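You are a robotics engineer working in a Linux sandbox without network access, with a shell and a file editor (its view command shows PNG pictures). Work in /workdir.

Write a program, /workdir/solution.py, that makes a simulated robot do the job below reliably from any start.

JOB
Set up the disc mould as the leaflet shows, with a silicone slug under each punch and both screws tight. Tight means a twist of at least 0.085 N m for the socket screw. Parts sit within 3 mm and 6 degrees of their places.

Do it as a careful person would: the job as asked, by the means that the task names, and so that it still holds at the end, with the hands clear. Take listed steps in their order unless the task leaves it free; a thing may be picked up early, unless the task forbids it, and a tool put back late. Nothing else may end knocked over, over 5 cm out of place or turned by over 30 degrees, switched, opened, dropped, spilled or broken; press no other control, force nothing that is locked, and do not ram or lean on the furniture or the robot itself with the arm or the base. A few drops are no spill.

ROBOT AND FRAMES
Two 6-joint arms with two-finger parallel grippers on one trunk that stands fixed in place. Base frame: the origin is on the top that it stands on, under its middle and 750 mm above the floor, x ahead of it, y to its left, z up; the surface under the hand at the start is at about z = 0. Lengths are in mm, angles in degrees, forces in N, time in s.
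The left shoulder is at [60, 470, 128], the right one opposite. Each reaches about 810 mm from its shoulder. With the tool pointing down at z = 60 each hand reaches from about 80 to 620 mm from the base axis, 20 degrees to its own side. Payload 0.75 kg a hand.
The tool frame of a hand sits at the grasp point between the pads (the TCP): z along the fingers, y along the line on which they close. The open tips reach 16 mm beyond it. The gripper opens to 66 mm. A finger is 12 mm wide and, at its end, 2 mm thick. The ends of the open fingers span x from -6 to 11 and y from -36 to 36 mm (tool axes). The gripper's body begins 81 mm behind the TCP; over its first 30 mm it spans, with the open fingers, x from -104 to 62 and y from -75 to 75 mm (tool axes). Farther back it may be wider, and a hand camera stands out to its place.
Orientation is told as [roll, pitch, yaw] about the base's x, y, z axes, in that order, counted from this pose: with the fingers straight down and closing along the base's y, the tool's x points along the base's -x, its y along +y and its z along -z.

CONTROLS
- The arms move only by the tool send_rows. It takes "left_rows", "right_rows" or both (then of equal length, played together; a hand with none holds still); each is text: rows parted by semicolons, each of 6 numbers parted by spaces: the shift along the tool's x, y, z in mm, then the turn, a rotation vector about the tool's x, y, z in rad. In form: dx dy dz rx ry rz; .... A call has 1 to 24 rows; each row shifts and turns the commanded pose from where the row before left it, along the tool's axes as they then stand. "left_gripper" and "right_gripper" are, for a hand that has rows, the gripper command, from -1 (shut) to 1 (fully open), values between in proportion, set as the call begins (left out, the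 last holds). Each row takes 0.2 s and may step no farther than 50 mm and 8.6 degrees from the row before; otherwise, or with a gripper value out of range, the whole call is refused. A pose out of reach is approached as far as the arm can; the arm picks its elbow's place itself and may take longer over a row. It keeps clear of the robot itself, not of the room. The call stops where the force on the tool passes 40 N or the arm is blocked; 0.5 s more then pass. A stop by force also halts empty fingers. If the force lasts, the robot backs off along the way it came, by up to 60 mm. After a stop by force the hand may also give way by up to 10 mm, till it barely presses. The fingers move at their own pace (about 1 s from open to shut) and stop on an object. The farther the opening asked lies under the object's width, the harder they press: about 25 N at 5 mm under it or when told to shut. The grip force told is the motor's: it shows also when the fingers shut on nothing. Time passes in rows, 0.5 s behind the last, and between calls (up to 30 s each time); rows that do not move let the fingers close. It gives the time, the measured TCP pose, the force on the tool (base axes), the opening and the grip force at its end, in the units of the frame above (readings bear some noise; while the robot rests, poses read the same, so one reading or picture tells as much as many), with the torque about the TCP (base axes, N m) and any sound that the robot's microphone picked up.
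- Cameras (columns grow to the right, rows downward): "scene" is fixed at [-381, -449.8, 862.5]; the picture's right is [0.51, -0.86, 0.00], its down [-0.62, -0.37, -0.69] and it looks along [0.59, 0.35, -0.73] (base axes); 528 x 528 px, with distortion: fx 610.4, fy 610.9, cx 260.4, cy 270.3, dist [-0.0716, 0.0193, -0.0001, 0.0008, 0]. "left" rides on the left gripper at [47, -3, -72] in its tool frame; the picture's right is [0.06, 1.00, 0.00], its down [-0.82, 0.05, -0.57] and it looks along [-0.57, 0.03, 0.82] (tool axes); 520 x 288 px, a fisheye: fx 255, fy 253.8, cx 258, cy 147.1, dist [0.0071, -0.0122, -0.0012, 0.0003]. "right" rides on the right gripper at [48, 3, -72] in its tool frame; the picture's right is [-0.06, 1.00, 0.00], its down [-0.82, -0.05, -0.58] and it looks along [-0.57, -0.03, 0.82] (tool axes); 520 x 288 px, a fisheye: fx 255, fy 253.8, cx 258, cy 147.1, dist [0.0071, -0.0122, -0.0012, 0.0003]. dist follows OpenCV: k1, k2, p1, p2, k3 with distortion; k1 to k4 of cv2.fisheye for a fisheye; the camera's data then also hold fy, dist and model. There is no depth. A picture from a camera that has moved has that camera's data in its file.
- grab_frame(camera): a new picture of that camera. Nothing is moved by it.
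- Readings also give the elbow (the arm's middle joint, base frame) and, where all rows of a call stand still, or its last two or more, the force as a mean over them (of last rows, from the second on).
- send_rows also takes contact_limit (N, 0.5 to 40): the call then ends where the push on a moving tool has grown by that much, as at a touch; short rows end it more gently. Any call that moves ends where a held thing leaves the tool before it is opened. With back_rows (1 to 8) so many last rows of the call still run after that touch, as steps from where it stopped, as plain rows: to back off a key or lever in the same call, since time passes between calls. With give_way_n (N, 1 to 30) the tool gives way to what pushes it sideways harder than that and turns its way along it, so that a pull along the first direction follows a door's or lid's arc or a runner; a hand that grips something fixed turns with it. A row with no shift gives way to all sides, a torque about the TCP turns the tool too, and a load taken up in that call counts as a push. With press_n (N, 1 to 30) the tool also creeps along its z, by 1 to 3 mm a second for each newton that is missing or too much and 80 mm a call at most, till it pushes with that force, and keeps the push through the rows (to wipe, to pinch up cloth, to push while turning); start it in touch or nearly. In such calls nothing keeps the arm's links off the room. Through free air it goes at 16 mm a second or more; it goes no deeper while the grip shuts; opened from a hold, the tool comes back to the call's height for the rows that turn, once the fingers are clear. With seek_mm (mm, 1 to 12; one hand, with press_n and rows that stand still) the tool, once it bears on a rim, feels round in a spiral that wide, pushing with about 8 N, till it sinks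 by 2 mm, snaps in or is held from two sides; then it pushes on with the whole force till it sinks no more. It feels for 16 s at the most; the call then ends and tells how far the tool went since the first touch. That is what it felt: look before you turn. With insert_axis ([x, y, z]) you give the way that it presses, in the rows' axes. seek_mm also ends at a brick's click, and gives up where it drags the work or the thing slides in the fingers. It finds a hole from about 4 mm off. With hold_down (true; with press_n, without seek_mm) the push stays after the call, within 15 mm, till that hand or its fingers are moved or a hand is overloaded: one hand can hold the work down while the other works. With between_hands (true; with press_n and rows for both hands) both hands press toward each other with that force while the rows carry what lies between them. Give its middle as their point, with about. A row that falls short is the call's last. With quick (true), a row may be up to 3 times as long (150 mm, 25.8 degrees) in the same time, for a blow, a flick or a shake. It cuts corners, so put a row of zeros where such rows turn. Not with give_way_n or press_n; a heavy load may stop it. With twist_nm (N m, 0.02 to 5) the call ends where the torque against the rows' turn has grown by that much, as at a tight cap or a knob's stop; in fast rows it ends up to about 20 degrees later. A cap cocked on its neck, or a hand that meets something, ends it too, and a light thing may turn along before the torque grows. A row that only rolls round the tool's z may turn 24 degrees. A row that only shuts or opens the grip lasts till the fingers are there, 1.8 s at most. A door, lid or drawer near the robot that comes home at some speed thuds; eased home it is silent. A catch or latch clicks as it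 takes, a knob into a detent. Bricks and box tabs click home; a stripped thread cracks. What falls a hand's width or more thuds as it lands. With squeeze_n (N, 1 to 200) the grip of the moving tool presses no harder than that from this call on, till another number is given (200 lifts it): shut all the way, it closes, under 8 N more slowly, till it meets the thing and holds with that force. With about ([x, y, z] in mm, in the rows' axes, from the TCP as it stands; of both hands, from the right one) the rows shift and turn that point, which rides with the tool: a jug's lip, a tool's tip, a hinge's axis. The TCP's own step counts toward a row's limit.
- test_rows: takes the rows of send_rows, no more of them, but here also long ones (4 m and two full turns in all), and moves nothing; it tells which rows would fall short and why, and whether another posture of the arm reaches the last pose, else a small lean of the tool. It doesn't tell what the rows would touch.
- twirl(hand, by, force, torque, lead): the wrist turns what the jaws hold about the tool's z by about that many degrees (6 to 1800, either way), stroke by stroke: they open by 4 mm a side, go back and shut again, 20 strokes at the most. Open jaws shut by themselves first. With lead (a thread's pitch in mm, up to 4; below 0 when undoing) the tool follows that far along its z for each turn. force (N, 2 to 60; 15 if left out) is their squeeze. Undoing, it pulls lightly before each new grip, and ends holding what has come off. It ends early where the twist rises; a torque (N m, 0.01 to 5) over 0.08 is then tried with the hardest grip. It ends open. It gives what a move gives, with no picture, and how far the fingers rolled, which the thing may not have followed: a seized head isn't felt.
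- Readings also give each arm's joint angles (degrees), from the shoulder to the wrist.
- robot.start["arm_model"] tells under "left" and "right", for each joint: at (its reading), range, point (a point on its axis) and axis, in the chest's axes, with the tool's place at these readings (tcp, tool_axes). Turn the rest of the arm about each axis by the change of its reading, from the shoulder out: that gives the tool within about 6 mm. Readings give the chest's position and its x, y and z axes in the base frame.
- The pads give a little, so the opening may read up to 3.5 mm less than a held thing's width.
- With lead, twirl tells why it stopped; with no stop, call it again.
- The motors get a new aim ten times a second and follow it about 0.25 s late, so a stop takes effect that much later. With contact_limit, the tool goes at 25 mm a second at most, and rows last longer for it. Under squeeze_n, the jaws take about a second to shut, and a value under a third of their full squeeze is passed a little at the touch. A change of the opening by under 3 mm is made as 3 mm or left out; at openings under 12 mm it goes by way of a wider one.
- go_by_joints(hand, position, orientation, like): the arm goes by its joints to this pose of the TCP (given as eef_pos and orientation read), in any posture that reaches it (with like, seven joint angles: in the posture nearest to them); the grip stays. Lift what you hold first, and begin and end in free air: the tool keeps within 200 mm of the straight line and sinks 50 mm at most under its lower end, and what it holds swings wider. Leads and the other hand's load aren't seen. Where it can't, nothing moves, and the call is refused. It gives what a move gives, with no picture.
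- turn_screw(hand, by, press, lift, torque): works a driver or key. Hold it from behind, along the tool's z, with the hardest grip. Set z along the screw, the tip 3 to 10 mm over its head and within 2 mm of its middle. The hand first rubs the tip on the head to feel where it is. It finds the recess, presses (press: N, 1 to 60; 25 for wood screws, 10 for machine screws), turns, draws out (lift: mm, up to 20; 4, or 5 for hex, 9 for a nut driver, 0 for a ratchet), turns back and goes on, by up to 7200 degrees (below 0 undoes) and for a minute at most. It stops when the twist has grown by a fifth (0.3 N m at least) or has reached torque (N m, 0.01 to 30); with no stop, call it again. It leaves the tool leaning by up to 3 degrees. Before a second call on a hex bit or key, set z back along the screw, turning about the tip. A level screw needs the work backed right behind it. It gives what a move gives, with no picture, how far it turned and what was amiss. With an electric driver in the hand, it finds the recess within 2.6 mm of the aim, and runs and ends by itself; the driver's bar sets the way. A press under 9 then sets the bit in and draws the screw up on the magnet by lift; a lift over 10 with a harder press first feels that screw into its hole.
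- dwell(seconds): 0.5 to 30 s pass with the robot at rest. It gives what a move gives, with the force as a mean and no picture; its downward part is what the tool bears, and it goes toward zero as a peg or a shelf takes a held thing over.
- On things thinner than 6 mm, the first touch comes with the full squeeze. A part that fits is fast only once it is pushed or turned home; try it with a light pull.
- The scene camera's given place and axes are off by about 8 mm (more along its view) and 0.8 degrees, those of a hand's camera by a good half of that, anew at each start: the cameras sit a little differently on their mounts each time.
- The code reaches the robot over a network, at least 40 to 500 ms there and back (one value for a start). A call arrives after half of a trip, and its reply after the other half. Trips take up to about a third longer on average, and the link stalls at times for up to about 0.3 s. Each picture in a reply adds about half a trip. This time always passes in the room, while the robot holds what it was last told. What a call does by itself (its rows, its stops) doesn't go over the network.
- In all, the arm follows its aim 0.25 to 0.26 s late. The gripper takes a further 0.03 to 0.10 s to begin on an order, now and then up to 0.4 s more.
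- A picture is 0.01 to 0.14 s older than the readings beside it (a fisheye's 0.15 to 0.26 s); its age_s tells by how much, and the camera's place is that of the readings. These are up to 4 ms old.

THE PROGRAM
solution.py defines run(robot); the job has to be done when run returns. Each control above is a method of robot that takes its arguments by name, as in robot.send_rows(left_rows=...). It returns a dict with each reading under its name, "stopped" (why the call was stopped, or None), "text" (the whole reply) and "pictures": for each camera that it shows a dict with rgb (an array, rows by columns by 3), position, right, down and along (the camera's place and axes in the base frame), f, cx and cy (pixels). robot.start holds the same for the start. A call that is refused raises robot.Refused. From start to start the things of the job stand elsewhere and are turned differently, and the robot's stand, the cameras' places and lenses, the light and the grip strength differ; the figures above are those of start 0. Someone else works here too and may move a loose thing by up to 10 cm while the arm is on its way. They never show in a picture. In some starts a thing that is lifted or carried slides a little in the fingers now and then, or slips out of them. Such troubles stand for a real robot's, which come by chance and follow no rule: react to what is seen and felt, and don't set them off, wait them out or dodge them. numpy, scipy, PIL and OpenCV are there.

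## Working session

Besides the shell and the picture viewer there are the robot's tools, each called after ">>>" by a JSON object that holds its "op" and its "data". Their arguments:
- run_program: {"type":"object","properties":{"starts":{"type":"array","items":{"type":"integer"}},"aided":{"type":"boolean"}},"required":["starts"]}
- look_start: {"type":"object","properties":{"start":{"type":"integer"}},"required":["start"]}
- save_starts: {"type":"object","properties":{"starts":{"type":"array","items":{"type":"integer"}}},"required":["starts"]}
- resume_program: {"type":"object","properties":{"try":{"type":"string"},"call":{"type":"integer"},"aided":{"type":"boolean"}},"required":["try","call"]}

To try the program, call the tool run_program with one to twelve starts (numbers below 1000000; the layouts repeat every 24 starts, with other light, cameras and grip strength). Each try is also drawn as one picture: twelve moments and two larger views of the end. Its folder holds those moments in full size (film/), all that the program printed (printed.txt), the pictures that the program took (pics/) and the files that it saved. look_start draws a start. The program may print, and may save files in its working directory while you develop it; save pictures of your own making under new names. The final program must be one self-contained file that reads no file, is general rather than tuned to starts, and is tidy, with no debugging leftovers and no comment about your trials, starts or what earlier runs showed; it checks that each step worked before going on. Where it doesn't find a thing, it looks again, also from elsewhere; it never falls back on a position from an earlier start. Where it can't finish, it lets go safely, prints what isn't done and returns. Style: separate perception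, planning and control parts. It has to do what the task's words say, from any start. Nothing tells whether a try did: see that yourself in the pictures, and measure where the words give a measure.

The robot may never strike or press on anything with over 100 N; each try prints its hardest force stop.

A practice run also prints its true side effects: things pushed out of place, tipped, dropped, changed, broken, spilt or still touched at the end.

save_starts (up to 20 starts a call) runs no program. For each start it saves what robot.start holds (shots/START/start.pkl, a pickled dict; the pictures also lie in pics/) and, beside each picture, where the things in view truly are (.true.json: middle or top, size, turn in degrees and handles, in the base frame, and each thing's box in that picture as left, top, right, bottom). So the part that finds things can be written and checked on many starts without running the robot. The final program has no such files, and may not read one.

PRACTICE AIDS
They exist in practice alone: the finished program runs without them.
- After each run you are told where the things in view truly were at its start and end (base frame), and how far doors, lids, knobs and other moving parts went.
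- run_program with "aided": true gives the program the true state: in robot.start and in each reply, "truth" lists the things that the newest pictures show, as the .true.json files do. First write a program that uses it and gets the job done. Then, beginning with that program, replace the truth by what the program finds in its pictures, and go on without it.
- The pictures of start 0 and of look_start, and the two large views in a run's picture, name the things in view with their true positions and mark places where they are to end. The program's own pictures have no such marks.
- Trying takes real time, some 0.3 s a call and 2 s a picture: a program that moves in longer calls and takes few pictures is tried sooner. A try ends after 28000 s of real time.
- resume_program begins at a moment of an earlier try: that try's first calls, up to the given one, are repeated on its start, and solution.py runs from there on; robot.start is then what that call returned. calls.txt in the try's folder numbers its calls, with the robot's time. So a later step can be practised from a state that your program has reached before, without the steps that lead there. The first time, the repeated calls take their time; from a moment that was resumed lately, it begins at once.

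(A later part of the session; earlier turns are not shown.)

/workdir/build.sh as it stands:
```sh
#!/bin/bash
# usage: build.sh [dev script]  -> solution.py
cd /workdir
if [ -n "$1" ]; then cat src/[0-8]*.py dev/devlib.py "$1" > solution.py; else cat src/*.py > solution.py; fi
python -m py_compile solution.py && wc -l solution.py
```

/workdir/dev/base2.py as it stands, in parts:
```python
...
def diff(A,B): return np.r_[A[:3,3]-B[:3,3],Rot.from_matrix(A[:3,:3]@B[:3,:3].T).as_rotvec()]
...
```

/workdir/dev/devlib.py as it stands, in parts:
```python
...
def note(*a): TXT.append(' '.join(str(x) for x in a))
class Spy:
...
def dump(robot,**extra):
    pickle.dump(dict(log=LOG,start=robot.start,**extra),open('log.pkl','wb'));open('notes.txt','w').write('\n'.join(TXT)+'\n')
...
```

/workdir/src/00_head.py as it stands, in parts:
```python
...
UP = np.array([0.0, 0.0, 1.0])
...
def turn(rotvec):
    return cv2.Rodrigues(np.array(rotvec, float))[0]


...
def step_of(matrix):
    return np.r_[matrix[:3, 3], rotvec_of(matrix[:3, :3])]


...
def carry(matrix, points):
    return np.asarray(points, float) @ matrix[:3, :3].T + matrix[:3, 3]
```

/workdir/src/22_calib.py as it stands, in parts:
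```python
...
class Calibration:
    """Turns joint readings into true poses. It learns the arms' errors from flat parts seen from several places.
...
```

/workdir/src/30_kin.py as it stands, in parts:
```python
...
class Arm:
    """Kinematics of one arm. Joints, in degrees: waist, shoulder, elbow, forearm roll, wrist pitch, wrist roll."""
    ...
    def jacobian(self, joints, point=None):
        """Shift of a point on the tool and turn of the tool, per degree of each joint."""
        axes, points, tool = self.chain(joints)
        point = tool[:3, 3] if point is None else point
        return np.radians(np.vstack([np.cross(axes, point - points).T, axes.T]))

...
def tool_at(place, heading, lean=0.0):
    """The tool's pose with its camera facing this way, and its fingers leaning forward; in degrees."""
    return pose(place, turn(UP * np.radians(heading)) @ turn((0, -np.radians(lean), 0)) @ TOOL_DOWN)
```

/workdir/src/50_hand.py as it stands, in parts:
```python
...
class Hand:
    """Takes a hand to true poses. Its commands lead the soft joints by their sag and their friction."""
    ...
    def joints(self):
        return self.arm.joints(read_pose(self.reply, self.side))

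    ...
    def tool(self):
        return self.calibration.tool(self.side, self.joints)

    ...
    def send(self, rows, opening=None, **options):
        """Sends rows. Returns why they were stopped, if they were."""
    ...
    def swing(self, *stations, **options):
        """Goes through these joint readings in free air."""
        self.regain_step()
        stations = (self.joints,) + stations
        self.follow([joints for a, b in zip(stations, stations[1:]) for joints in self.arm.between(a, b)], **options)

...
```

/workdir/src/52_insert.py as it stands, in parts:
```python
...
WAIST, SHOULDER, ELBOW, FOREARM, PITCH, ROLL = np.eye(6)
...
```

```bash
cd /workdir && for f in dev/devlib.py dev/common.py dev/e4lib.py dev/e4.py dev/e5.py dev/e6.py dev/e7.py dev/e8.py dev/off.py dev/meas.py dev/t1.py dev/survey_dev.py; do echo "#### $f"; cat $f; done
```

```text
#### dev/devlib.py


# ---- dev only ----
import pickle
np.set_printoptions(precision=2,suppress=True,linewidth=200)
LOG=[];TXT=[]
def note(*a): TXT.append(' '.join(str(x) for x in a))
class Spy:
    def __init__(s,robot): s._r=robot;s.start=robot.start;s.Refused=robot.Refused;s.last=robot.start;s.n=0;s.tag=''
    def __getattr__(s,name):
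        f=getattr(s._r,name)
        def g(**k):
            r=f(**k);s.n+=1
            if name=='grab_frame': LOG.append(dict(kind='pic',n=s.n,tag=s.tag,h=k['camera'],r=s.last,pic=r['pictures'][k['camera']],truth=r.get('truth')))
            else:
                rr={a:b for a,b in r.items() if a!='pictures'};LOG.append(dict(kind=name,n=s.n,k=k,r=rr,tag=s.tag))
                if name!='test_rows': s.last=rr
            return r
        return g
def dump(robot,**extra):
    pickle.dump(dict(log=LOG,start=robot.start,**extra),open('log.pkl','wb'));open('notes.txt','w').write('\n'.join(TXT)+'\n')
def tpose(t): return flat_pose(t['centre'][0],t['centre'][1],t['yaw'],t['foot_top_z'][0])
def nominal_mount(start,h):
    p=start['pictures'][h];return inv(read_pose(start,h))@pose(p['position'],Rotation.from_matrix(np.c_[p['right'],p['down'],p['along']]).as_matrix())
#### dev/common.py
PARK=np.array([35,-8,100,0,112,0.])
def setup(robot):
    cal=Calibration({h:Arm(h) for h in('left','right')});H={h:Hand(robot,h,cal) for h in cal.arms}
    T=robot.start['truth'];B=Thing(BOLSTER,tpose([t for t in T if t['name']=='mould bolster'][0]))
    for h,A in H.items():
        A.swing(PARK);pics=[A.look()]
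        for w in (65,95):A.swing(np.array([w,-8,105,0,112,0.]));pics.append(A.look())
        cal.set_mount(h,*fit_mount(pics,nominal_mount(robot.start,h)))
        b=B.place;az=np.degrees(np.arctan2(b[1]-A.arm.shoulder[1],b[0]-60));u=turn(UP*np.radians(az))[:,0]
        for i,(dy,back,z,lean) in enumerate(((0,60,140,0),(-50,40,120,0),(45,30,120,5),(0,70,110,20))):
            A.swing(A.arm.joints(tool_at(np.r_[b[:2],0]-u*back+UP*z,az+dy*A.arm.sign,lean)));p=A.look()
            g=inv(cal.camera(p))@B.pose
            f=fit_around(p,BOLSTER,g,spread_in(inv(g),spread(8,3)),star(8)+star(17,10)+star(26,14) if i<2 else star(4,3),COARSE)
            note('bol',h,f.score,f.seen)
            if f.score>.6:cal.add(p,f,B)
        A.swing(PARK)
    return cal,H,B,T
def azim(A,p): return np.degrees(np.arctan2(p[1]-A.arm.shoulder[1],p[0]-60))
#### dev/e4lib.py
NAMES={'cavity insert':INSERT,'retainer plate':RETAINER,'press plate':PRESS_PLATE,'brass punch':PUNCH,'silicone slug':SLUG,'socket screw':SCREW,'guide pillar':PILLAR,'stem thermometer':THERMOMETER}
DEG=np.array([1,1,1,57.3,57.3,57.3])
def travel(A,tool,obst,held=None):
    sp=Space(A.side,obst,A.opening,held);cal=A.calibration
    path=sp.path(A.arm.joints(A.tool),A.arm.joints(tool))
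    A.swing(*[cal.joints(A.side,A.arm.tool(q)) for q in path])
def park(A,W): travel(A,A.arm.tool(PARK),W)
def locate(A,t,obst,sd):
    p=A.look();cam=A.calibration.camera(p)
    f=fit_around(p,t.shape,inv(cam)@t.pose,spread((sd,sd,1),(.3,.3,3)),star(sd),COARSE,[o.seen_from(cam) for o in obst if o is not t])
    X=cam@f.pose;note(' loc',t.shape.name,'%.2f %.2f'%(f.score,f.seen),X[:3,3]-t.place)
    if f.score>.4: t.pose=flat_pose(X[0,3],X[1,3],yaw_of(X),X[2,3])
def inhand(A,held,p=None):
    p=p or A.look();m=A.calibration.mount(A.side);g=inv(m)@held.pose
    piv=inv(held.pose)@pose(PINCH);cov=spread_in(piv,spread((1.,.5,.8),(1.5,4,3)))
    f=fit_around(p,held.shape,g,cov,star(1.5,4),FINE);new=m@f.pose
    d=step_of(inv(pose(PINCH))@new@inv(held.pose)@pose(PINCH));note(' held %.2f %.2f'%(f.score,f.seen),d*DEG,'gap',A.opening);held.pose=new;return p
def pick(A,t,seat,depth,W):
    h=HANDLING[t.shape];lean,hd=plan_grasp(t,seat,depth,W);note('pick',t.shape.name,lean,hd)
    y0=yaw_of(t.pose)
    G=lambda:grasp_pose(t.shape,t.pose,hd+(yaw_of(t.pose)-y0 if isinstance(t.shape,Block) else 0),lean)
    A.set_opening(h.opening);top=t.shape.height-h.tips
    travel(A,shifted(G(),UP*(top+HOVER)),W);locate(A,t,W,5)
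    A.slide(shifted(G(),UP*(top+6)));locate(A,t,W,1.5)
    A.slide(G(),6);m=A.settle(G(),1.0,PINCH,3);note(' at',m,pose_gap(A.tool,G())*DEG)
    A.set_opening(0,squeeze_n=h.squeeze);note(' shut',A.opening,A.reply[A.side+'_gripper_force'])
    held=Thing(t.shape,inv(G())@t.pose);held.pose[:3,3]+=(inv(A.tool)@t.pose)[:3,3]*[1,0,1]-held.pose[:3,3]*[1,0,1];W.remove(t)
    A.slide(shifted(A.tool,UP*h.rise),8);inhand(A,held);return held,lean
def place(A,held,lean,B,M,local,depth,W,target):
    cal=A.calibration;sh=held.shape;h=HANDLING[sh];seat=B.pose@local
    if isinstance(sh,Block):
        opts=[(strain(Space(A.side,W,h.width+6),seat@flat_pose(0,0,a)@inv(held.pose),(0,depth+8)),a) for a in(0,180)];a=min(opts)[1]
    else:
        _,hd=best_heading(Space(A.side,W,h.width+6),sh,seat,lean,(0,depth+8,depth+HOVER))
        a=hd+180-yaw_of(seat@inv(held.pose))
    local=local@flat_pose(0,0,a);d=np.zeros(3)
    T=lambda up:shifted(B.pose@local@inv(held.pose),UP*up+d)
    travel(A,T(depth+HOVER),W,held);hole=local[:3,3]+UP*depth
    def see():
        nonlocal d
        p=inhand(A,held);cam=cal.camera(p);bl=[held.seen_from(cal.mount(A.side))]
        g=inv(cam)@B.pose;f=fit_shape(p,Stack(tuple(M)),g,spread_in(inv(g),spread(1,.3)),FINE,bl);d0=carry(cam@f.pose,hole)-carry(B.pose,hole)
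        f2=fit_shape(p,target.shape,f.pose@target.pose,spread((.5,.5,.2),(.05,.05,.5)),FINE[1:],bl+[Thing(o.shape,f.pose@o.pose) for o in M if o is not target])
        d=carry(cam@f2.pose@inv(target.pose),hole)-carry(B.pose,hole);note(' mould %.2f %.2f'%(f.score,f.seen),d0,'target %.2f %.2f'%(f2.score,f2.seen),d-d0)
    see();A.slide(T(depth+8),8);see()
    st=lambda:step_of(inv(tool_at(carry(B.pose,hole)+d,azim(A,seat[:3,3]))@pose(rotation=TOOL_DOWN))@A.tool@held.pose@flat_pose(0,0,azim(A,seat[:3,3])-yaw_of(seat)-a))*DEG
    P=Probe(A,held.place);ok=False
    for attempt in range(5):
        P.point=held.place;goal=carry(B.pose,hole)+d;n=A.robot.n;P.hover(goal[2]);P.aim(goal,.4);note(' aimed',st(),A.robot.n-n)
        ok=P.peck(goal[2]-2.5);note(' peck',ok,st(),P.lag-P.free_lag)
        if not ok:
            see();note('  seen',st());P.wiggle(1.5);ok=P.peck(goal[2]-2.5);note(' wiggle',ok,st(),P.lag-P.free_lag)
        if ok:break
        see();note('  seen',st())
    if not ok: raise Trouble('no')
    for r in(1,1.5,0):
        ok=P.sink(goal[2]-depth-1);note(' sink',ok,st(),P.lag-P.free_lag)
        if P.place[2]<goal[2]-depth+1.5 or not r:break
        P.wiggle(r)
    see();note(' now',st())
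    A.set_opening(h.width+8);A.slide(shifted(A.tool,UP*(sh.height-h.tips+25)),8);A.look()
    note([(t['centre'],t['tilt']) for t in LOG[-1]['truth'] if NAMES.get(t['name']) is sh])
    W.append(Thing(sh,B.pose@local));M.append(Thing(sh,local))
#### dev/e4.py
NAMES={'cavity insert':INSERT,'retainer plate':RETAINER,'press plate':PRESS_PLATE,'brass punch':PUNCH,'silicone slug':SLUG,'socket screw':SCREW,'guide pillar':PILLAR,'stem thermometer':THERMOMETER}
def seen_from(cam,things): return [Thing(t.shape,inv(cam)@t.pose) for t in things]
def travel(A,tool,obst,held=None):
    sp=Space(A.side,obst,A.opening,held);cal=A.calibration
    path=sp.path(A.arm.joints(A.tool),A.arm.joints(tool))
    A.swing(*[cal.joints(A.side,A.arm.tool(q)) for q in path])
def locate(A,t,obst,sd):
    p=A.look();cam=A.calibration.camera(p)
    f=fit_around(p,t.shape,inv(cam)@t.pose,spread((sd,sd,1),(.3,.3,3)),star(sd),COARSE,seen_from(cam,[o for o in obst if o is not t and o.shape not in(RACK,) ]))
    X=cam@f.pose;note(' loc',t.shape.name,'%.2f %.2f'%(f.score,f.seen),X[:3,3]-t.place)
    if f.score>.4: t.pose=flat_pose(X[0,3],X[1,3],yaw_of(X),X[2,3])
def inhand(A,held,p=None):
    p=p or A.look();m=A.calibration.mount(A.side);g=inv(m)@held.pose
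    piv=inv(held.pose)@pose(PINCH);cov=spread_in(piv,spread((1.5,.5,1.2),(1.5,4,3)))
    f=fit_around(p,held.shape,g,cov,star(1.5,4),FINE);new=m@f.pose
    d=step_of(inv(pose(PINCH))@new@inv(held.pose)@pose(PINCH));note(' held %.2f %.2f'%(f.score,f.seen),d*[1,1,1,57,57,57],'gap',A.opening);held.pose=new;return p
def pick(A,t,seat,depth,W):
    h=HANDLING[t.shape];lean,hd=plan_grasp(t,seat,depth,W);note('pick',t.shape.name,lean,hd)
    y0=yaw_of(t.pose)
    G=lambda:grasp_pose(t.shape,t.pose,hd+(yaw_of(t.pose)-y0 if isinstance(t.shape,Block) else 0),lean)
    A.set_opening(h.opening);top=t.shape.height-h.tips
    travel(A,shifted(G(),UP*(top+HOVER)),W);locate(A,t,W,5)
    A.slide(shifted(G(),UP*(top+6)));locate(A,t,W,1.5)
    A.slide(G(),6);m=A.settle(G(),1.0,PINCH,3);note(' at',m,pose_gap(A.tool,G())*[1,1,1,57,57,57])
    A.set_opening(0,squeeze_n=h.squeeze);note(' shut',A.opening,A.reply[A.side+'_gripper_force'])
    held=Thing(t.shape,inv(G())@t.pose);held.pose[:3,3]+=(inv(A.tool)@t.pose)[:3,3]*[1,0,1]-held.pose[:3,3]*[1,0,1];W.remove(t)
    A.slide(shifted(A.tool,UP*h.rise),8);inhand(A,held);return held,lean
def place(A,held,lean,B,local,depth,W):
    cal=A.calibration;sh=held.shape;h=HANDLING[sh];seat=B.pose@local
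    if isinstance(sh,Block):
        opts=[(strain(Space(A.side,W,h.width+6),seat@flat_pose(0,0,a)@inv(held.pose),(0,depth+8)),a) for a in(0,180)];a=min(opts)[1]
    else:
        _,hd=best_heading(Space(A.side,W,h.width+6),sh,seat,lean,(0,depth+8,depth+HOVER))
        a=hd+180-yaw_of(seat@inv(held.pose))
    local=local@flat_pose(0,0,a)
    T=lambda up:shifted(B.pose@local@inv(held.pose),UP*up)
    travel(A,T(depth+HOVER),W,held)
    for up in (depth+HOVER,depth+6):
        A.slide(T(up));p=inhand(A,held);cam=cal.camera(p)
        bl=seen_from(cam,[o for o in W if o is not B])+[Thing(sh,inv(cal.mount(A.side))@held.pose)]
        g=inv(cam)@B.pose;f=fit_shape(p,BOLSTER,g,spread_in(inv(g),spread(1,.3)),FINE,bl)
        hole=local[:3,3]+UP*depth;d=carry(cam@f.pose,hole)-carry(B.pose,hole);note(' bolster %.2f %.2f'%(f.score,f.seen),d,step_of(inv(g)@f.pose)[3:]*57)
    T=lambda up:shifted(B.pose@local@inv(held.pose),UP*up+d)
    m=A.settle(T(depth+3),.7,held.place,4);st=lambda:step_of(inv(shifted(B.pose@local,d))@A.tool@held.pose)*[1,1,1,57,57,57]
    note(' over',st(),A.force)
    axis=(A.tool[:3,:3].T@-UP).tolist()
    r=A.send(np.zeros((2,6)),press_n=8,seek_mm=3,insert_axis=axis);note(' seek',r,st(),A.force,A.reply['clock']);note('   ',A.reply['text'].split('clock')[0],[k for k in A.reply if 'left' not in k and 'right' not in k])
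    inhand(A,held);note(' now',st())
    A.set_opening(h.width+8);A.slide(shifted(A.tool,UP*(sh.height-h.tips+25)),8);A.look()
    W.append(Thing(sh,B.pose@local))
def run(robot):
    robot=Spy(robot);cal=None
    try:
        cal,H,B,T=setup(robot)
        T={(t['name'],tuple(t['centre'])):t for t in T+[t for e in LOG for t in (e.get('truth') or [])]}.values()
        W=[B]+[Thing(NAMES[t['name']],tpose(t)) for t in T if t['name'] in NAMES]
        for k,(x,y) in enumerate(POCKETS[::-1]):
            A=H['left'];t=[t for t in W if t.shape is INSERT and t.place[2]<5][0];robot.tag='ins%d'%k
            local=flat_pose(x,y,0,11.5);held,lean=pick(A,t,B.pose@local,16.5,W);place(A,held,lean,B,local,16.5,W)
        t=[t for t in W if t.shape is RETAINER][0];local=flat_pose(-12,0,0,28);robot.tag='ret'
        held,lean=pick(A,t,B.pose@local,23,W);place(A,held,lean,B,local,23,W)
    finally: dump(robot,cal=(cal.errors,cal.mounts),B=B.pose)
#### dev/e5.py
def run(robot):
    robot=Spy(robot);cal=None
    try:
        d=pickle.load(open('/workdir/runs/010_start0/log.pkl','rb'))
        cal=Calibration({h:Arm(h) for h in('left','right')});cal.errors,cal.mounts=d['cal'];H={h:Hand(robot,h,cal) for h in cal.arms};B=Thing(BOLSTER,d['B'])
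        W=[B]+[Thing(NAMES[t['name']],shifted(tpose(t),(-2,-1.5,0))) for t in d['start']['truth'] if t['name'] in NAMES and t['name'] not in('cavity insert','retainer plate')]
        W+=[Thing(INSERT,B.pose@flat_pose(x,y,0,10)) for x,y in POCKETS]+[Thing(RETAINER,B.pose@flat_pose(-12,0,0,28))]
        M=[t.seen_from(B.pose) for t in [B]+W[-4:]];park(H['left'],W);A=H['right']
        for k,(x,y) in enumerate(SCREW_HOLES):
            t=[t for t in W if t.shape is SCREW and t.place[2]<20][0];robot.tag='screw%d'%k
            local=flat_pose(x,y,0,28);held,lean=pick(A,t,B.pose@local,12,W);place(A,held,lean,B,M,local,12,W,M[4])
        t=W[-1];robot.tag='twirl';W.remove(t)
        _,hd=best_heading(Space('right',W,20),SCREW,t.pose,0,(0,20));G=lambda up:tool_at(t.place+UP*(20.5+15.5+up),hd)
        travel(A,G(20),W);A.look();A.slide(G(0),5);note(A.settle(G(0),.6),pose_gap(A.tool,G(0)),robot.n)
        for i in range(4):
            A.reply=r=robot.twirl(hand='right',by=900,lead=1.0,torque=.12);note(r['stopped'],r['text'].split('clock')[0],[(k,r[k]) for k in r if 'left' not in k and 'right' not in k and k not in('text','truth','pictures') and 'chest' not in k],pose_gap(A.tool,G(0))*[1,1,1,57,57,57],A.opening,A.force)
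            r=robot.grab_frame(camera='right');note([t for t in r['truth'] if 'screw' in t['name']])
    finally: dump(robot,cal=(cal.errors,cal.mounts),B=B.pose)
#### dev/e6.py
def run(robot):
    robot=Spy(robot);cal=None
    try:
        d=pickle.load(open('/workdir/runs/010_start0/log.pkl','rb'))
        cal=Calibration({h:Arm(h) for h in('left','right')});cal.errors,cal.mounts=d['cal'];H={h:Hand(robot,h,cal) for h in cal.arms};B=Thing(BOLSTER,d['B'])
        A=H['right'];A.regain_step();t=Thing(SCREW,B.pose@flat_pose(56,13,0,26))
        A.slide(shifted(A.tool,UP*20));A.set_opening(22);locate(A,t,[],1.5);hd0=azim(A,t.place);z=t.place[2]+21.5
        G=lambda hd,z:tool_at(np.r_[t.place[:2],z],hd)@pose(-PINCH+(1,0,0))
        def arc(a,b,z0,z1,n): return [cal.joints('right',G(hd0+a+(b-a)*k/n,z0+(z1-z0)*k/n)) for k in range(1,n+1)]
        mz=lambda:A.tool[:3,2]@A.reply['right_moment']
        A.swing(cal.joints('right',G(hd0+120,z+20)));A.slide(G(hd0+120,z),5)
        for s in range(12):
            A.set_opening(18);m=A.settle(G(hd0+120,z),.8,PINCH,4);A.set_opening(0);out=[];gap=A.opening
            z1=max(z-.55,41.8)
            for k in range(4):
                A.follow(arc(120-60*k,60-60*k,z+(z1-z)*k/4,z+(z1-z)*(k+1)/4,8));out.append((mz(),(A.arm.joints(A.command)-A.joints)[5],A.opening))
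            z=z1;A.look();out=np.array(out);note(s,'%.1f'%m,gap,out[:,0],out[:,1],out[:,2],pose_gap(A.tool,G(hd0-120,z))[:3],[(x['centre'][2],x['yaw']) for x in LOG[-1]['truth'] if 'screw' in x['name'] and x['centre'][0]>200])
            A.set_opening(18);A.follow(arc(-120,120,z,z,30))
        A.slide(shifted(A.tool,UP*40));A.look();note([x for x in LOG[-1]['truth'] if 'screw' in x['name']])
    finally: dump(robot,cal=(cal.errors,cal.mounts),B=B.pose)
#### dev/e7.py
def run(robot):
    robot=Spy(robot);cal=None
    try:
        d=pickle.load(open('/workdir/runs/010_start0/log.pkl','rb'))
        cal=Calibration({h:Arm(h) for h in('left','right')});cal.errors,cal.mounts=d['cal'];H={h:Hand(robot,h,cal) for h in cal.arms};B=Thing(BOLSTER,d['B'])
        for h,xy,z0,tw in(('right',(56,13),20,(.05,.07,.085,.1,.12,.14,.17,.2,.1,.12)),('left',(-80,-13),26,(.03,.04,.05,.06,.07,.085))):
            A=H[h];A.regain_step();t=Thing(SCREW,B.pose@flat_pose(*xy,0,z0));hd0=azim(A,t.place);z=z0+21.8
            G=lambda hd,z:tool_at(np.r_[t.place[:2],z],hd)@pose(-PINCH+(1,0,0))
            A.set_opening(20);A.swing(cal.joints(h,G(hd0,z+90)));A.slide(G(hd0,z+18));locate(A,t,[],1.5)
            def arc(a,b,z0,z1,n): return [cal.joints(h,G(hd0+a+(b-a)*k/n,z0+(z1-z0)*k/n)) for k in range(1,n+1)]
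            mz=lambda:A.tool[:3,2]@A.reply[h+'_moment']
            A.slide(G(hd0+45,z+18));A.slide(G(hd0+45,z),5)
            for w in tw:
                A.set_opening(18);A.regain_step();A.slide(G(hd0+45,z));m=A.settle(G(hd0+45,z),.8,PINCH,4);A.set_opening(0);gap=A.opening;q0=A.joints
                r=A.send(A.rows_along(arc(45,-45,z,z,22)),twist_nm=w)
                note(h,w,gap,A.opening,'turned',(A.joints-q0)[5],mz(),r,carry(A.tool,PINCH)[2])
            A.set_opening(18);A.slide(shifted(A.tool,UP*60));A.look();note([(x['centre'],x['yaw']) for x in LOG[-1]['truth'] if 'screw' in x['name']]);A.swing(PARK)
    finally: dump(robot,cal=(cal.errors,cal.mounts),B=B.pose)
#### dev/e8.py
def run(robot):
    robot=Spy(robot);cal=None
    try:
        d=pickle.load(open('/workdir/runs/010_start0/log.pkl','rb'))
        cal=Calibration({h:Arm(h) for h in('left','right')});cal.errors,cal.mounts=d['cal'];H={h:Hand(robot,h,cal) for h in cal.arms};B=Thing(BOLSTER,d['B'])
        h='right';A=H[h];A.regain_step();t=Thing(SCREW,B.pose@flat_pose(56,13,0,20));hd0=azim(A,t.place);z=41.8
        G=lambda hd,z:tool_at(np.r_[t.place[:2],z],hd)@pose(-PINCH+(1,0,0))
        A.set_opening(20);A.swing(cal.joints(h,G(hd0,z+90)));A.slide(G(hd0,z+18));locate(A,t,[],1.5)
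        def arc(a,b,z0,z1,n): return [cal.joints(h,G(hd0+a+(b-a)*k/n,z0+(z1-z0)*k/n)) for k in range(1,n+1)]
        mz=lambda:A.tool[:3,2]@A.reply[h+'_moment']
        lag=lambda:(A.arm.joints(A.command)-A.joints)[5]
        A.slide(G(hd0+45,z+18));A.slide(G(hd0+45,z),5)
        for op in(18,0):
            A.set_opening(18);A.slide(G(hd0+45,z));A.settle(G(hd0+45,z),.8,PINCH,4);A.set_opening(op);o=[]
            for k in range(20):A.follow(arc(45-4*k,41-4*k,z,z,1));o.append((lag(),mz()))
            o=np.array(o);note('open',op,o[:,0],o[:,1],o[2:].mean(0));o=[]
            for k in range(8):A.send(np.zeros((1,6)));o.append((lag(),mz()))
            o=np.array(o);note(' rest',o[:,0],o[:,1],o.mean(0))
        A.set_opening(18);A.slide(shifted(A.tool,UP*40));A.look();note([(x['centre'],x['yaw']) for x in LOG[-1]['truth'] if 'screw' in x['name']]);A.set_opening(66)
        X=grasp_pose(RETAINER,B.pose@flat_pose(-12,0,0,30),yaw_of(B.pose)+180,0)
        A.slide(shifted(X,UP*35));A.slide(X,5);A.settle(X,1,PINCH,3);A.set_opening(0);note('gap',A.opening)
        for dq in(1,1,-3,-1,2):
            A.nudge(ROLL*dq);o=[]
            for k in range(8):A.send(np.zeros((1,6)));o.append((lag(),mz()))
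            o=np.array(o);note(' plate',o[:,0],o.mean(0))
        A.set_opening(66);A.slide(shifted(X,UP*70));robot.tag='key'
        for p,hd,lean in(((35,-150,70),90,0),((45,-190,50),100,10),((70,-170,60),150,0)):
            travel(A,tool_at(p,hd,lean),[B]);A.look();note([x for x in LOG[-1]['truth'] if 'key' in x['name']])
    finally: dump(robot,cal=(cal.errors,cal.mounts),B=B.pose)
#### dev/off.py
"""offline helpers on top of the src modules"""
import glob,pickle,sys,time
sys.path.insert(0,'/workdir/tmp')
from mont import mont
for f in sorted(glob.glob('/workdir/src/[0-4]*.py')): exec(compile(open(f).read(),f,'exec'))
np.set_printoptions(precision=2,suppress=True,linewidth=200)
def loadlog(run): return pickle.load(open(f'/workdir/runs/{run}/log.pkl','rb'))
def readpose(r,h): return pose(r[h+'_eef_pos'],Rotation.from_euler('xyz',r[h+'_orientation'],degrees=True).as_matrix()@TOOL_DOWN)
ARMS={h:Arm(h) for h in('left','right')}
def mkpic(e):
    h=e['h'];p=Picture(e['pic'],h,ARMS[h].joints(readpose(e['r'],h)),e['r'][h+'_finger_gap']);p.raw=e['pic']['rgb'];p.tag=e['tag'];return p
def nominal(d,h):
    p=d['start']['pictures'][h];return inv(readpose(d['start'],h))@pose(p['position'],Rotation.from_matrix(np.c_[p['right'],p['down'],p['along']]).as_matrix())
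def canvas(p,s=2): return cv2.resize(p.raw[...,::-1].copy(),None,fx=s,fy=s,interpolation=cv2.INTER_CUBIC)
def dots(im,px,s=2,col=(0,255,255)):
    for u in px: cv2.circle(im,(int((u[0]+.5)*s),int((u[1]+.5)*s)),0 if s<4 else 1,col,-1)
    return im
def overlay(p,shape,cp,s=2,im=None,col=(0,255,255),blockers=()):
    return dots(canvas(p,s) if im is None else im,visible_edges(p,shape,cp,blockers)[1],s,col)
def crop(p,cp,shape,half=45,s=4,draw=True,blockers=()):
    c=p.project(carry(cp,[[0,0,shape.height*.7]]))[0];im=overlay(p,shape,cp,s,blockers=blockers) if draw else canvas(p,s)
    return cv2.getRectSubPix(im,(2*half*s,2*half*s),(float(c[0]*s),float(c[1]*s)))
def alltruth(d):
    T={}
    for t in d['start']['truth']+[t for e in d['log'] for t in (e.get('truth') or [])]: T[(t['name'],tuple(t['centre']))]=t
    return list(T.values())
def tpose(t): return flat_pose(t['centre'][0],t['centre'][1],t['yaw'],t['foot_top_z'][0])
def loadrun(run):
    d=loadlog(run);cal=Calibration(ARMS)
    if 'cal' in d: cal.errors,cal.mounts=d['cal']
    pics=[mkpic(e) for e in d['log'] if e['kind']=='pic']
    for p,e in zip(pics,[e for e in d['log'] if e['kind']=='pic']):
        p.n=e.get('n');p.truth=e.get('truth')
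        if p.side in cal.mounts:p.mask_fingers(cal.mount(p.side))
    return d,cal,pics
def load6(run):
    d=loadlog(run);cal=Calibration(ARMS);c,lm=pickle.load(open(f'/workdir/tmp/cal_{run}.pkl','rb'))
    for h in c:cal.errors[h],cal.mounts[h]=c[h]
    pics=[mkpic(e) for e in d['log'] if e['kind']=='pic']
    for p in pics:p.mask_fingers(cal.mount(p.side))
    return d,cal,pics,lm
def rect(p,C,o,ax,ay,xr,yr,s=2,grid=50):
    X,Y=np.meshgrid(np.arange(xr[0],xr[1],1/s),np.arange(yr[1],yr[0],-1/s));W=np.array(o)+X[...,None]*np.array(ax)+Y[...,None]*np.array(ay)
    px=p.project(carry(inv(C),W));im=cv2.remap(p.raw[...,::-1].copy(),px[...,0].astype('f'),px[...,1].astype('f'),1)
    if grid:
        for x in range(-1000,1000,grid):
            for y in range(-1000,1000,grid):
                u,v=int((x-xr[0])*s),int((yr[1]-y)*s)
                if 0<=u<im.shape[1] and 0<=v<im.shape[0]:cv2.circle(im,(u,v),2 if x and y else 3,(0,255,255) if x and y else (0,0,255),-1)
    return im
#### dev/meas.py
from dev.off import *
from scipy.optimize import least_squares
def joint_fit(views,make,p0,X0,widths=(4,3,2,1.3,.9,.8),psd=3.,zsd=.7):
    """views: (picture, world camera). fits shape parameters, the pose and a small shift of each view"""
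    p=np.array(p0,float);X=X0.copy();n=len(p);m=len(views);x=np.r_[p,np.zeros(6),np.zeros(3*m)]
    def cp(x,k): return inv(views[k][1])@shifted(X0@step_pose(x[n:n+6]*[1,1,1,.01,.01,.01]),x[n+6+3*k:n+9+3*k])
    for w in widths:
        data=[]
        for k,(pic,C) in enumerate(views):
            c=cp(x,k);pts,px,nr,_=visible_edges(pic,make(*x[:n]),c,());off,st=pic.edges_across(px,nr,max(3,2*w))
            wt=st*np.exp(-.5*(off/w)**2);b=wt.argmax(1);ar=np.arange(len(b));o=off[ar,b];wt=wt[ar,b]
            # parameter derivative through nearest point of the perturbed shape
            D=[]
            eye=inv(c)[:3,3]
            for i in range(n):
                q=x[:n].copy();q[i]+=1e-3;P2=make(*q).edges(eye)[0];d=norm(pts[:,None]-P2[None],axis=2);j=d.argmin(1);dd=(P2[j]-pts)/1e-3;dd[d.min(1)>.01]=0;D.append(dd)
            data.append((pts,px,nr,o,wt,np.array(D)))
        xb=x.copy()
        def res(x):
            R=[]
            for k,(pts,px,nr,o,wt,D) in enumerate(data):
                P=pts+np.tensordot(x[:n]-xb[:n],D,1);R.append((((views[k][0].project(carry(cp(x,k),P))-px)*nr).sum(1)-o)*np.sqrt(wt)/w)
            return np.r_[np.concatenate(R),(x[:n]-p0)/psd,x[n:n+6]/[8,8,zsd,.5,.5,3],x[n+6:]/.4]
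        s=least_squares(res,x,loss='soft_l1');x=s.x
    sd=np.sqrt(np.diag(inv(s.jac.T@s.jac)))[:n]
    return x[:n],sd,[cp(x,k) for k in range(m)],x[n:n+6]
if __name__=='__main__':
    d,cal,pics=loadrun('007_start0');T=d['start']['truth'];ims=[]
    for name,make,p0 in(('cavity insert',lambda r0,h0,r1,b:Round('','',((r0,0,h0),(r1,h0,40)),b),(15,12,12.5,9.5)),
        ('brass punch',lambda r0,h0,r1:Round('','',((r0,0,h0),(r1,h0,27))),(9,15,12.5)),
        ('silicone slug',lambda r0,h:Round('','',((r0,0,h),)),(8.5,11)),
        ('socket screw',lambda r0,h0,r1:Round('','',((r0,13,h0),(r1,h0,26))),(3,18,5)),
        ('guide pillar',lambda r0,h:Round('','',((r0,22,h),)),(6,80)),
        ('stem thermometer',lambda r0,h0,r1:Round('','',((r0,22,h0),(r1,h0,47))),(3,36,15)),
        ('retainer plate',lambda a,b,c,h:Block('','',160,50,h,holes(POCKETS,a,12)+holes(PILLAR_HOLES,b,12)+holes(SCREW_HOLES,c,12)),(13.5,7,3.5,12)),
        ('press plate',lambda b,h:Block('','',160,50,h,holes(PILLAR_HOLES,b,12)),(7,12))):
        ps=[p for p in pics if p.tag==name];A=ARMS[ps[0].side]
        t=max([t for t in T if t['name']==name],key=lambda t:norm(np.array(t['centre'][:2])-A.shoulder[:2]))
        X=shifted(tpose(t),(0,-1.5,0));C=cal.camera(ps[1]);g=inv(C)@X
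        f=fit_around(ps[1],make(*p0),g,spread((3,3,.5),(.2,.2,2)),star(3),COARSE);X=C@f.pose
        p,sd,cps,dx=joint_fit([(p,cal.camera(p)) for p in ps],make,np.array(p0,float),X)
        print(name,p,sd,X[:3,3]-tpose(t)[:3,3],dx)
        if 'plate' not in name: ims+= [crop(q,c@pose((0,0,15 if 'pil' in name else 0)),make(*p),40,4,False) *0+cv2.getRectSubPix(overlay(q,make(*p),c,4),(320,320),tuple(float(v) for v in 4*q.project(carry(c,[[0,0,make(*p).height*.75]]))[0])) for q,c in list(zip(ps,cps))[1:]]
    mont(ims,4,'tmp/a.png')
#### dev/t1.py
from dev.off import *
def calibrate(d,verbose=True):
    cal=Calibration(ARMS);pics=[mkpic(e) for e in d['log'] if e['kind']=='pic'];T=alltruth(d)
    for h in ARMS:
        m,c=fit_mount([p for p in pics if p.side==h][:3],nominal(d,h));cal.set_mount(h,m,c)
    for p in pics:p.mask_fingers(cal.mount(p.side))
    lm={}
    for name,shape,tags in(('mould bolster',BOLSTER,('bol',)),('retainer plate',RETAINER,('near','far')),('press plate',PRESS_PLATE,('near','far'))):
        t=[t for t in T if t['name']==name][0];L=lm[name]=Thing(shape,tpose(t))
        for p in pics:
            if p.tag not in tags or (shape is not BOLSTER and p.side=='right'):continue
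            g=inv(cal.camera(p))@L.pose;n=sum(s.side==p.side for s in cal.sightings)
            cov=spread_in(inv(g),spread(8,3))
            f=fit_around(p,shape,g,cov,star(8)+star(17,10)+star(26,14) if n<2 else star(4,3),COARSE)
            if f.score>.6 and f.seen>.4:
                e0=step_of(inv(g)@f.pose);cal.add(p,f,L);e1=step_of(inv(L.pose)@cal.camera(p)@f.pose)
                if verbose:print(name[:5],p.side,'%.2f %.2f'%(f.score,f.seen),e0*[1,1,1,57,57,57],e1*[1,1,1,57,57,57])
        if verbose:print(name,L.place,yaw_of(L.pose),t['centre'],t['yaw'])
    return cal,pics,lm,T
if __name__=='__main__':
  for i,run in enumerate(sys.argv[1:]):
    cal,pics,lm,T=calibrate(loadlog(run),i==0)
    for h in ARMS:print(h,cal.errors[h][:8],cal.errors[h][8:]*[1,1,1,57,57,57])
    print([ (L.place[:2]-[t for t in T if t['name']==n][0]['centre'][:2]).round(1).tolist() for n,L in lm.items()])
    pickle.dump(({h:(cal.errors[h],cal.mounts[h]) for h in ARMS},{n:L.pose for n,L in lm.items()}),open(f'tmp/cal_{run}.pkl','wb'))
#### dev/survey_dev.py
import pickle
LOG=[]
class DevHand:
    def __init__(s,robot,h):
        s.robot=robot;s.h=h;s.arm=Arm(h);s.r=robot.start;s.cmd=s.read()
        s.r=robot.go_by_joints(hand=h,position=s.r[h+'_eef_pos'],orientation=s.r[h+'_orientation'])
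    def read(s): return pose(s.r[s.h+'_eef_pos'],Rotation.from_euler('xyz',s.r[s.h+'_orientation'],degrees=True).as_matrix()@TOOL_DOWN)
    def goj(s,q1):
        q0=s.arm.joints(s.cmd);n=1
        while True:
            Ts=[s.cmd]+[s.arm.tool(q0+(q1-q0)*(i+1)/n) for i in range(n)]
            rows=np.array([step_of(inv(a)@b) for a,b in zip(Ts,Ts[1:])])
            if norm(rows[:,:3],axis=1).max()<40 and norm(rows[:,3:],axis=1).max()<.145:break
            n+=1
        rows=np.r_[rows,np.zeros((1,6))]
        for i in range(0,len(rows),24):
            s.r=s.robot.send_rows(**{s.h+'_rows':';'.join(' '.join('%.5f'%v for v in r) for r in rows[i:i+24])})
            if s.r['stopped']:print('STOP',s.h,q1,s.r['stopped'])
        s.cmd=Ts[-1]
    def go(s,T): s.goj(s.arm.joints(T))
    def pic(s,tag):
        r=s.robot.grab_frame(camera=s.h);LOG.append(dict(kind='pic',tag=tag,h=s.h,r=s.r,pic=r['pictures'][s.h],truth=r.get('truth'),cmd=s.cmd))
def tool_at(p,yaw,lean): return pose(p,turn(UP*np.radians(yaw))@turn((0,-np.radians(lean),0))@TOOL_DOWN)
def run(robot):
    H={h:DevHand(robot,h) for h in('left','right')}
    b=np.array([t for t in robot.start['truth'] if t['name']=='mould bolster'][0]['centre'])
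    try:
        for h,A in H.items(): A.goj(np.array([35,-8,100,0,112,0.]))
        for h,A in H.items():
            sg=A.arm.sign
            for w in (35,65,95): A.goj(np.array([w,-8,105,0,112,0.]));A.pic('near')
            for w in (85,68,52): A.goj(np.array([w,12,90,0,92,0.]));A.pic('far')
            az=np.degrees(np.arctan2(b[1]-A.arm.shoulder[1],b[0]-60));u=turn(UP*np.radians(az))[:,0]
            for dy,back,z,lean in((0,60,140,0),(-50,40,120,0),(45,30,120,5),(0,70,110,20)):
                A.go(tool_at(np.r_[b[:2],0]-u*back+UP*z,az+dy*sg,lean));A.pic('bol')
            A.goj(np.array([35,-8,100,0,112,0.]))
    finally: pickle.dump(dict(log=LOG,start=robot.start),open('log.pkl','wb'))
```

```bash
cd /workdir && ls runs shots tmp | head -120; ls start0/pics; python -c "
import json
t=json.load(open('shots/0/pics/000_scene.true.json'))
print(json.dumps(t)[:3500])"
```

```text
runs:
003_start0
004_start0
004_start1
004_start5
004_start8
005_start5
006_start0
006_start10
006_start12
006_start15
006_start19
006_start2
006_start22
006_start6
007_start0
008_start0
009_start0
010_start0
011_start0
012_start0
013_start0
014_start0
015_start0
016_start0
016_start7

shots:
0
1
10
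11
12
13
14
15
16
17
18
19
2
20
21
22
23
3
4
5
6
7
8
9

tmp:
a.png
b.png
bolobs.pkl
cal_006_start0.pkl
cal_006_start10.pkl
cal_006_start12.pkl
cal_006_start15.pkl
cal_006_start19.pkl
cal_006_start2.pkl
cal_006_start22.pkl
cal_006_start6.pkl
e.py
fing.pkl
lag.py
mont.py
000_left.json
000_left.png
000_right.json
000_right.png
000_scene.json
000_scene.png
{"time_s": 0.0, "things": [{"name": "mould bolster", "centre": [206.0, -31.0, 14.0], "size": [200.0, 66.0, 28.0], "yaw": -53.0, "tilt": 0, "foot_top_z": [0.0, 28.0], "box": [166, 274, 278, 319]}, {"name": "cavity insert", "centre": [71.0, 120.0, 20.0], "size": [30.0, 30.0, 40.0], "yaw": -108.0, "tilt": 0, "foot_top_z": [0.0, 40.0], "box": [107, 297, 119, 310]}, {"name": "silicone slug", "centre": [161.0, -240.0, 6.0], "size": [17.0, 17.0, 11.0], "yaw": -119.0, "tilt": 0, "foot_top_z": [0.0, 11.0], "box": [307, 360, 317, 371]}, {"name": "brass punch", "centre": [105.0, -194.0, 14.0], "size": [25.0, 25.0, 27.0], "yaw": -66.0, "tilt": 0, "foot_top_z": [0.0, 27.0], "box": [264, 364, 279, 384]}, {"name": "cavity insert", "centre": [74.0, 179.0, 20.0], "size": [30.0, 30.0, 40.0], "yaw": -60.0, "tilt": 0, "foot_top_z": [0.0, 40.0]}, {"name": "silicone slug", "centre": [193.0, -302.0, 6.0], "size": [17.0, 17.0, 11.0], "yaw": -57.0, "tilt": 0, "foot_top_z": [0.0, 11.0], "box": [348, 362, 358, 373]}, {"name": "brass punch", "centre": [99.0, -280.0, 14.0], "size": [25.0, 25.0, 27.0], "yaw": -79.0, "tilt": 0, "foot_top_z": [0.0, 27.0], "box": [309, 390, 325, 410]}, {"name": "silicone slug", "centre": [179.0, -339.0, 6.0], "size": [17.0, 17.0, 11.0], "yaw": -87.0, "tilt": 0, "foot_top_z": [0.0, 11.0], "box": [364, 378, 375, 389]}, {"name": "brass punch", "centre": [178.0, -400.0, 14.0], "size": [25.0, 25.0, 27.0], "yaw": -81.0, "tilt":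 0, "foot_top_z": [0.0, 27.0], "box": [398, 387, 414, 407]}, {"name": "retainer plate", "centre": [176.0, 216.0, 6.0], "size": [160.0, 50.0, 12.0], "yaw": -89.0, "tilt": 0, "foot_top_z": [0.0, 12.0], "box": [68, 234, 148, 284]}, {"name": "press plate", "centre": [280.0, 218.0, 6.0], "size": [160.0, 50.0, 12.0], "yaw": -115.0, "tilt": 0, "foot_top_z": [0.0, 12.0], "box": [112, 198, 170, 257]}, {"name": "guide pillar", "centre": [257.0, -312.0, 44.0], "size": [12.0, 12.0, 80.0], "yaw": -88.0, "tilt": 0, "foot_top_z": [4.0, 84.0], "box": [372, 313, 385, 340]}, {"name": "guide pillar", "centre": [259.0, -362.0, 44.0], "size": [12.0, 12.0, 80.0], "yaw": -88.0, "tilt": 0, "foot_top_z": [4.0, 84.0], "box": [400, 324, 414, 351]}, {"name": "stem thermometer", "centre": [262.0, -420.0, 28.0], "size": [30.0, 30.0, 47.0], "yaw": -88.0, "tilt": 0, "foot_top_z": [4.0, 51.0], "box": [430, 346, 449, 364]}, {"name": "socket screw", "centre": [253.0, -222.0, 26.0], "size": [10.0, 10.0, 26.0], "yaw": -88.0, "tilt": 0, "foot_top_z": [13.0, 39.0], "box": [326, 310, 331, 319]}, {"name": "socket screw", "centre": [255.0, -264.0, 26.0], "size": [10.0, 10.0, 26.0], "yaw": -88.0, "tilt": 0, "foot_top_z": [13.0, 39.0], "box": [348, 319, 353, 327]}]}
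```

View /workdir/start0/pics/000_scene.png

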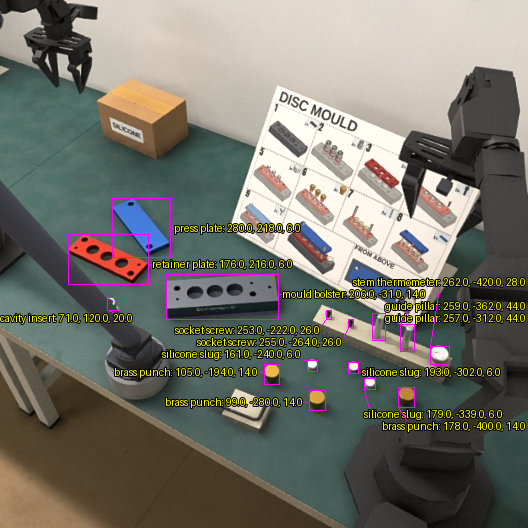

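```bash
cd /workdir && tail -45 solution.py | head -60; cat runs/016_start0/notes.txt | head -30
```

```text
        self.hand.nudge(*np.diff(offsets, axis=0))


# ---- dev only ----
import pickle
np.set_printoptions(precision=2,suppress=True,linewidth=200)
LOG=[];TXT=[]
def note(*a): TXT.append(' '.join(str(x) for x in a))
class Spy:
    def __init__(s,robot): s._r=robot;s.start=robot.start;s.Refused=robot.Refused;s.last=robot.start;s.n=0;s.tag=''
    def __getattr__(s,name):
        f=getattr(s._r,name)
        def g(**k):
            r=f(**k);s.n+=1
            if name=='grab_frame': LOG.append(dict(kind='pic',n=s.n,tag=s.tag,h=k['camera'],r=s.last,pic=r['pictures'][k['camera']],truth=r.get('truth')))
            else:
                rr={a:b for a,b in r.items() if a!='pictures'};LOG.append(dict(kind=name,n=s.n,k=k,r=rr,tag=s.tag))
                if name!='test_rows': s.last=rr
            return r
        return g
def dump(robot,**extra):
    pickle.dump(dict(log=LOG,start=robot.start,**extra),open('log.pkl','wb'));open('notes.txt','w').write('\n'.join(TXT)+'\n')
def tpose(t): return flat_pose(t['centre'][0],t['centre'][1],t['yaw'],t['foot_top_z'][0])
def nominal_mount(start,h):
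    p=start['pictures'][h];return inv(read_pose(start,h))@pose(p['position'],Rotation.from_matrix(np.c_[p['right'],p['down'],p['along']]).as_matrix())
def run(robot):
    robot=Spy(robot);rng=np.random.default_rng(0)
    try:
        cal=Calibration({h:Arm(h) for h in('left','right')});A=Hand(robot,'right',cal)
        q0=A.arm.joints(tool_at((170,-60,130),75,5));A.swing(q0);c0=A.arm.joints(A.command);pt=np.array([3,0,36.])
        def play(cs):
            Ts=[A.command]+[A.arm.tool(c) for c in cs];A.send([step_of(inv(a)@b) for a,b in zip(Ts,Ts[1:])])
        F=Hand.FRICTION;an=np.linspace(0,4*np.pi,17)[1:]
        kinds={'none':[F*0],'still':[F*0]*12,'roll':[ROLL*4*(-1)**k for k in range(10)]+[F*0],
          'wig':[np.sin(a/4)*(WAIST*.35*np.cos(a)+PITCH*.6*np.sin(a)) for a in an],
          'pitch2':[PITCH*.6*(-1)**k for k in range(10)]+[F*0],
          'all2':[F*3*(1-k/12)*(-1)**k for k in range(13)],
          'all2big':[F*6*(1-k/16)*(-1)**k for k in range(17)],
          'all4':[F*2.5*(1-k/20)*np.sin(k*np.pi/2) for k in range(21)]}
        for name,pat in kinds.items():
            o=[];e=[]
            for i in range(10):
                c=c0+rng.uniform(-1,1,6)*1.2;play([c,c]+[c+p for p in pat]);o.append(c-A.joints);e.append(carry(A.arm.tool(A.joints),pt)-carry(A.arm.tool(c),pt))
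            note(name,'lag mean',np.mean(o,0),'sd',np.std(o,0),'tip sd',np.std(np.array(e)@turn(UP*np.radians(75)),0))
    finally: dump(robot)
none lag mean [-0.14 -0.89 -0.42  0.06  0.06 -0.17] sd [0.22 0.51 0.49 0.16 0.27 0.31] tip sd [2.7  1.47 5.1 ]
still lag mean [-0.09 -0.79 -0.43  0.09  0.07 -0.08] sd [0.14 0.47 0.41 0.15 0.26 0.12] tip sd [1.9  0.87 3.36]
roll lag mean [ 0.02 -1.07 -0.44  0.   -0.01  0.28] sd [0.05 0.44 0.23 0.12 0.08 0.19] tip sd [1.17 0.64 3.23]
wig lag mean [ 0.11 -0.92 -0.45 -0.02  0.1   0.06] sd [0.05 0.37 0.15 0.09 0.18 0.13] tip sd [0.89 0.42 2.95]
pitch2 lag mean [ 0.01 -1.08 -0.76  0.    0.44 -0.03] sd [0.05 0.42 0.24 0.09 0.27 0.18] tip sd [0.88 0.64 3.67]
all2 lag mean [ 0.05 -1.2  -0.94 -0.03  0.62  0.16] sd [0.11 0.14 0.17 0.07 0.19 0.14] tip sd [0.73 0.84 1.09]
```

```bash
cd /workdir && cat > dev/e9.py <<'E'
def run(robot):
    robot=Spy(robot);rng=np.random.default_rng(0)
    try:
        cal=Calibration({h:Arm(h) for h in('left','right')});A=Hand(robot,'right',cal)
        q0=A.arm.joints(tool_at((170,-60,130),75,5));A.swing(q0);c0=A.arm.joints(A.command);pt=np.array([3,0,36.])
        def play(cs):
            Ts=[A.command]+[A.arm.tool(c) for c in cs];A.send([step_of(inv(a)@b) for a,b in zip(Ts,Ts[1:])])
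        F=Hand.FRICTION;an=np.linspace(0,2*np.pi,7)[1:]
        kinds={'none':[F*0]*2,'roll1':[ROLL*1*k for k in(1,-1,1,-1,0)],'roll4':[ROLL*4*k for k in(1,-1,1,-1,0)],'roll8':[ROLL*10*k for k in(1,-1,1,-1,0)],
          'wig':[np.sin(a/2)*(WAIST*.35*np.cos(a)+PITCH*.6*np.sin(a)) for a in an],
          'sh':[SHOULDER*.5*k for k in(1,-1,1,-1,0)],'fore':[FOREARM*.6*k for k in(1,-1,1,-1,0)]}
        R=turn(UP*np.radians(75))
        for name,pat in kinds.items():
            E=[];O=[]
            for i in range(5):
                c=c0+rng.uniform(-1,1,6)*1.2;play([c,c]+[c+p for p in pat]*2);e=[];o=[]
                dq=np.linalg.solve(A.arm.jacobian(c,carry(A.arm.tool(c),pt)),[0,0,-1.5,0,0,0])
                for s in range(14):
                    play([c+dq*(k+1)/len(pat)+p for k,p in enumerate(pat)]);c=c+dq
                    o.append(c-A.joints);e.append((carry(A.arm.tool(A.joints),pt)-carry(A.arm.tool(c),pt))@R)
                E.append(e);O.append(o)
            E=np.array(E);O=np.array(O)
            note(name,'lag mean',O[:,7:].mean((0,1)),'sd',O[:,7:].std((0,1)),'tip sd',E[:,7:].std((0,1)),'step sd',np.diff(E[:,7:],axis=1).std((0,1)))
            for j in range(3):note('   ',E[0,:,j].round(1),E[1,:,j].round(1))
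    finally: dump(robot)
E
./build.sh dev/e9.py
```

```text
1125 solution.py
```

>>> {"op": "run_program", "data": {"starts": [0], "aided": true}}

```text
start 0: the program ran to its end; ended at 970 s after 527 calls; force stops 0; side effects: none; picture: runs/017_start0/film.png
truly, at the start (base frame, mm): mould bolster middle [206.0, -31.0, 14.0], turned -53.0 degrees; cavity insert middle [71.0, 120.0, 20.0], turned -108.0 degrees; silicone slug middle [161.0, -240.0, 6.0], turned -119.0 degrees; brass punch middle [105.0, -194.0, 14.0], turned -66.0 degrees; cavity insert middle [74.0, 179.0, 20.0], turned -60.0 degrees; silicone slug middle [193.0, -302.0, 6.0], turned -57.0 degrees; brass punch middle [99.0, -280.0, 14.0], turned -79.0 degrees; silicone slug middle [179.0, -339.0, 6.0], turned -87.0 degrees; brass punch middle [178.0, -400.0, 14.0], turned -81.0 degrees; retainer plate middle [176.0, 216.0, 6.0], turned -89.0 degrees; press plate middle [280.0, 218.0, 6.0], turned -115.0 degrees; guide pillar middle [257.0, -312.0, 44.0], turned -88.0 degrees; guide pillar middle [259.0, -362.0, 44.0], turned -88.0 degrees; stem thermometer middle [262.0, -420.0, 28.0], turned -88.0 degrees; socket screw middle [253.0, -222.0, 26.0], turned -88.0 degrees; socket screw middle [255.0, -264.0, 26.0], turned -88.0 degrees
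truly, at the end (base frame, mm): mould bolster middle [206.0, -31.0, 14.0], turned -53.0 degrees; cavity insert middle [71.0, 120.0, 20.0], turned -108.0 degrees; silicone slug middle [161.0, -240.0, 6.0], turned -119.0 degrees; brass punch middle [105.0, -194.0, 14.0], turned -66.0 degrees; cavity insert middle [74.0, 179.0, 20.0], turned -60.0 degrees; silicone slug middle [193.0, -302.0, 6.0], turned -57.0 degrees; brass punch middle [99.0, -280.0, 14.0], turned -79.0 degrees; cavity insert middle [108.0, 298.0, 20.0], turned -103.0 degrees; silicone slug middle [179.0, -339.0, 6.0], turned -87.0 degrees; brass punch middle [178.0, -400.0, 14.0], turned -81.0 degrees; retainer plate middle [176.0, 216.0, 6.0], turned -89.0 degrees; press plate middle [280.0, 218.0, 6.0], turned -115.0 degrees; guide pillar middle [257.0, -312.0, 44.0], turned -88.0 degrees; guide pillar middle [259.0, -362.0, 44.0], turned -88.0 degrees; socket screw middle [253.0, -222.0, 26.0], turned -88.0 degrees; socket screw middle [255.0, -264.0, 26.0], turned -88.0 degrees
```

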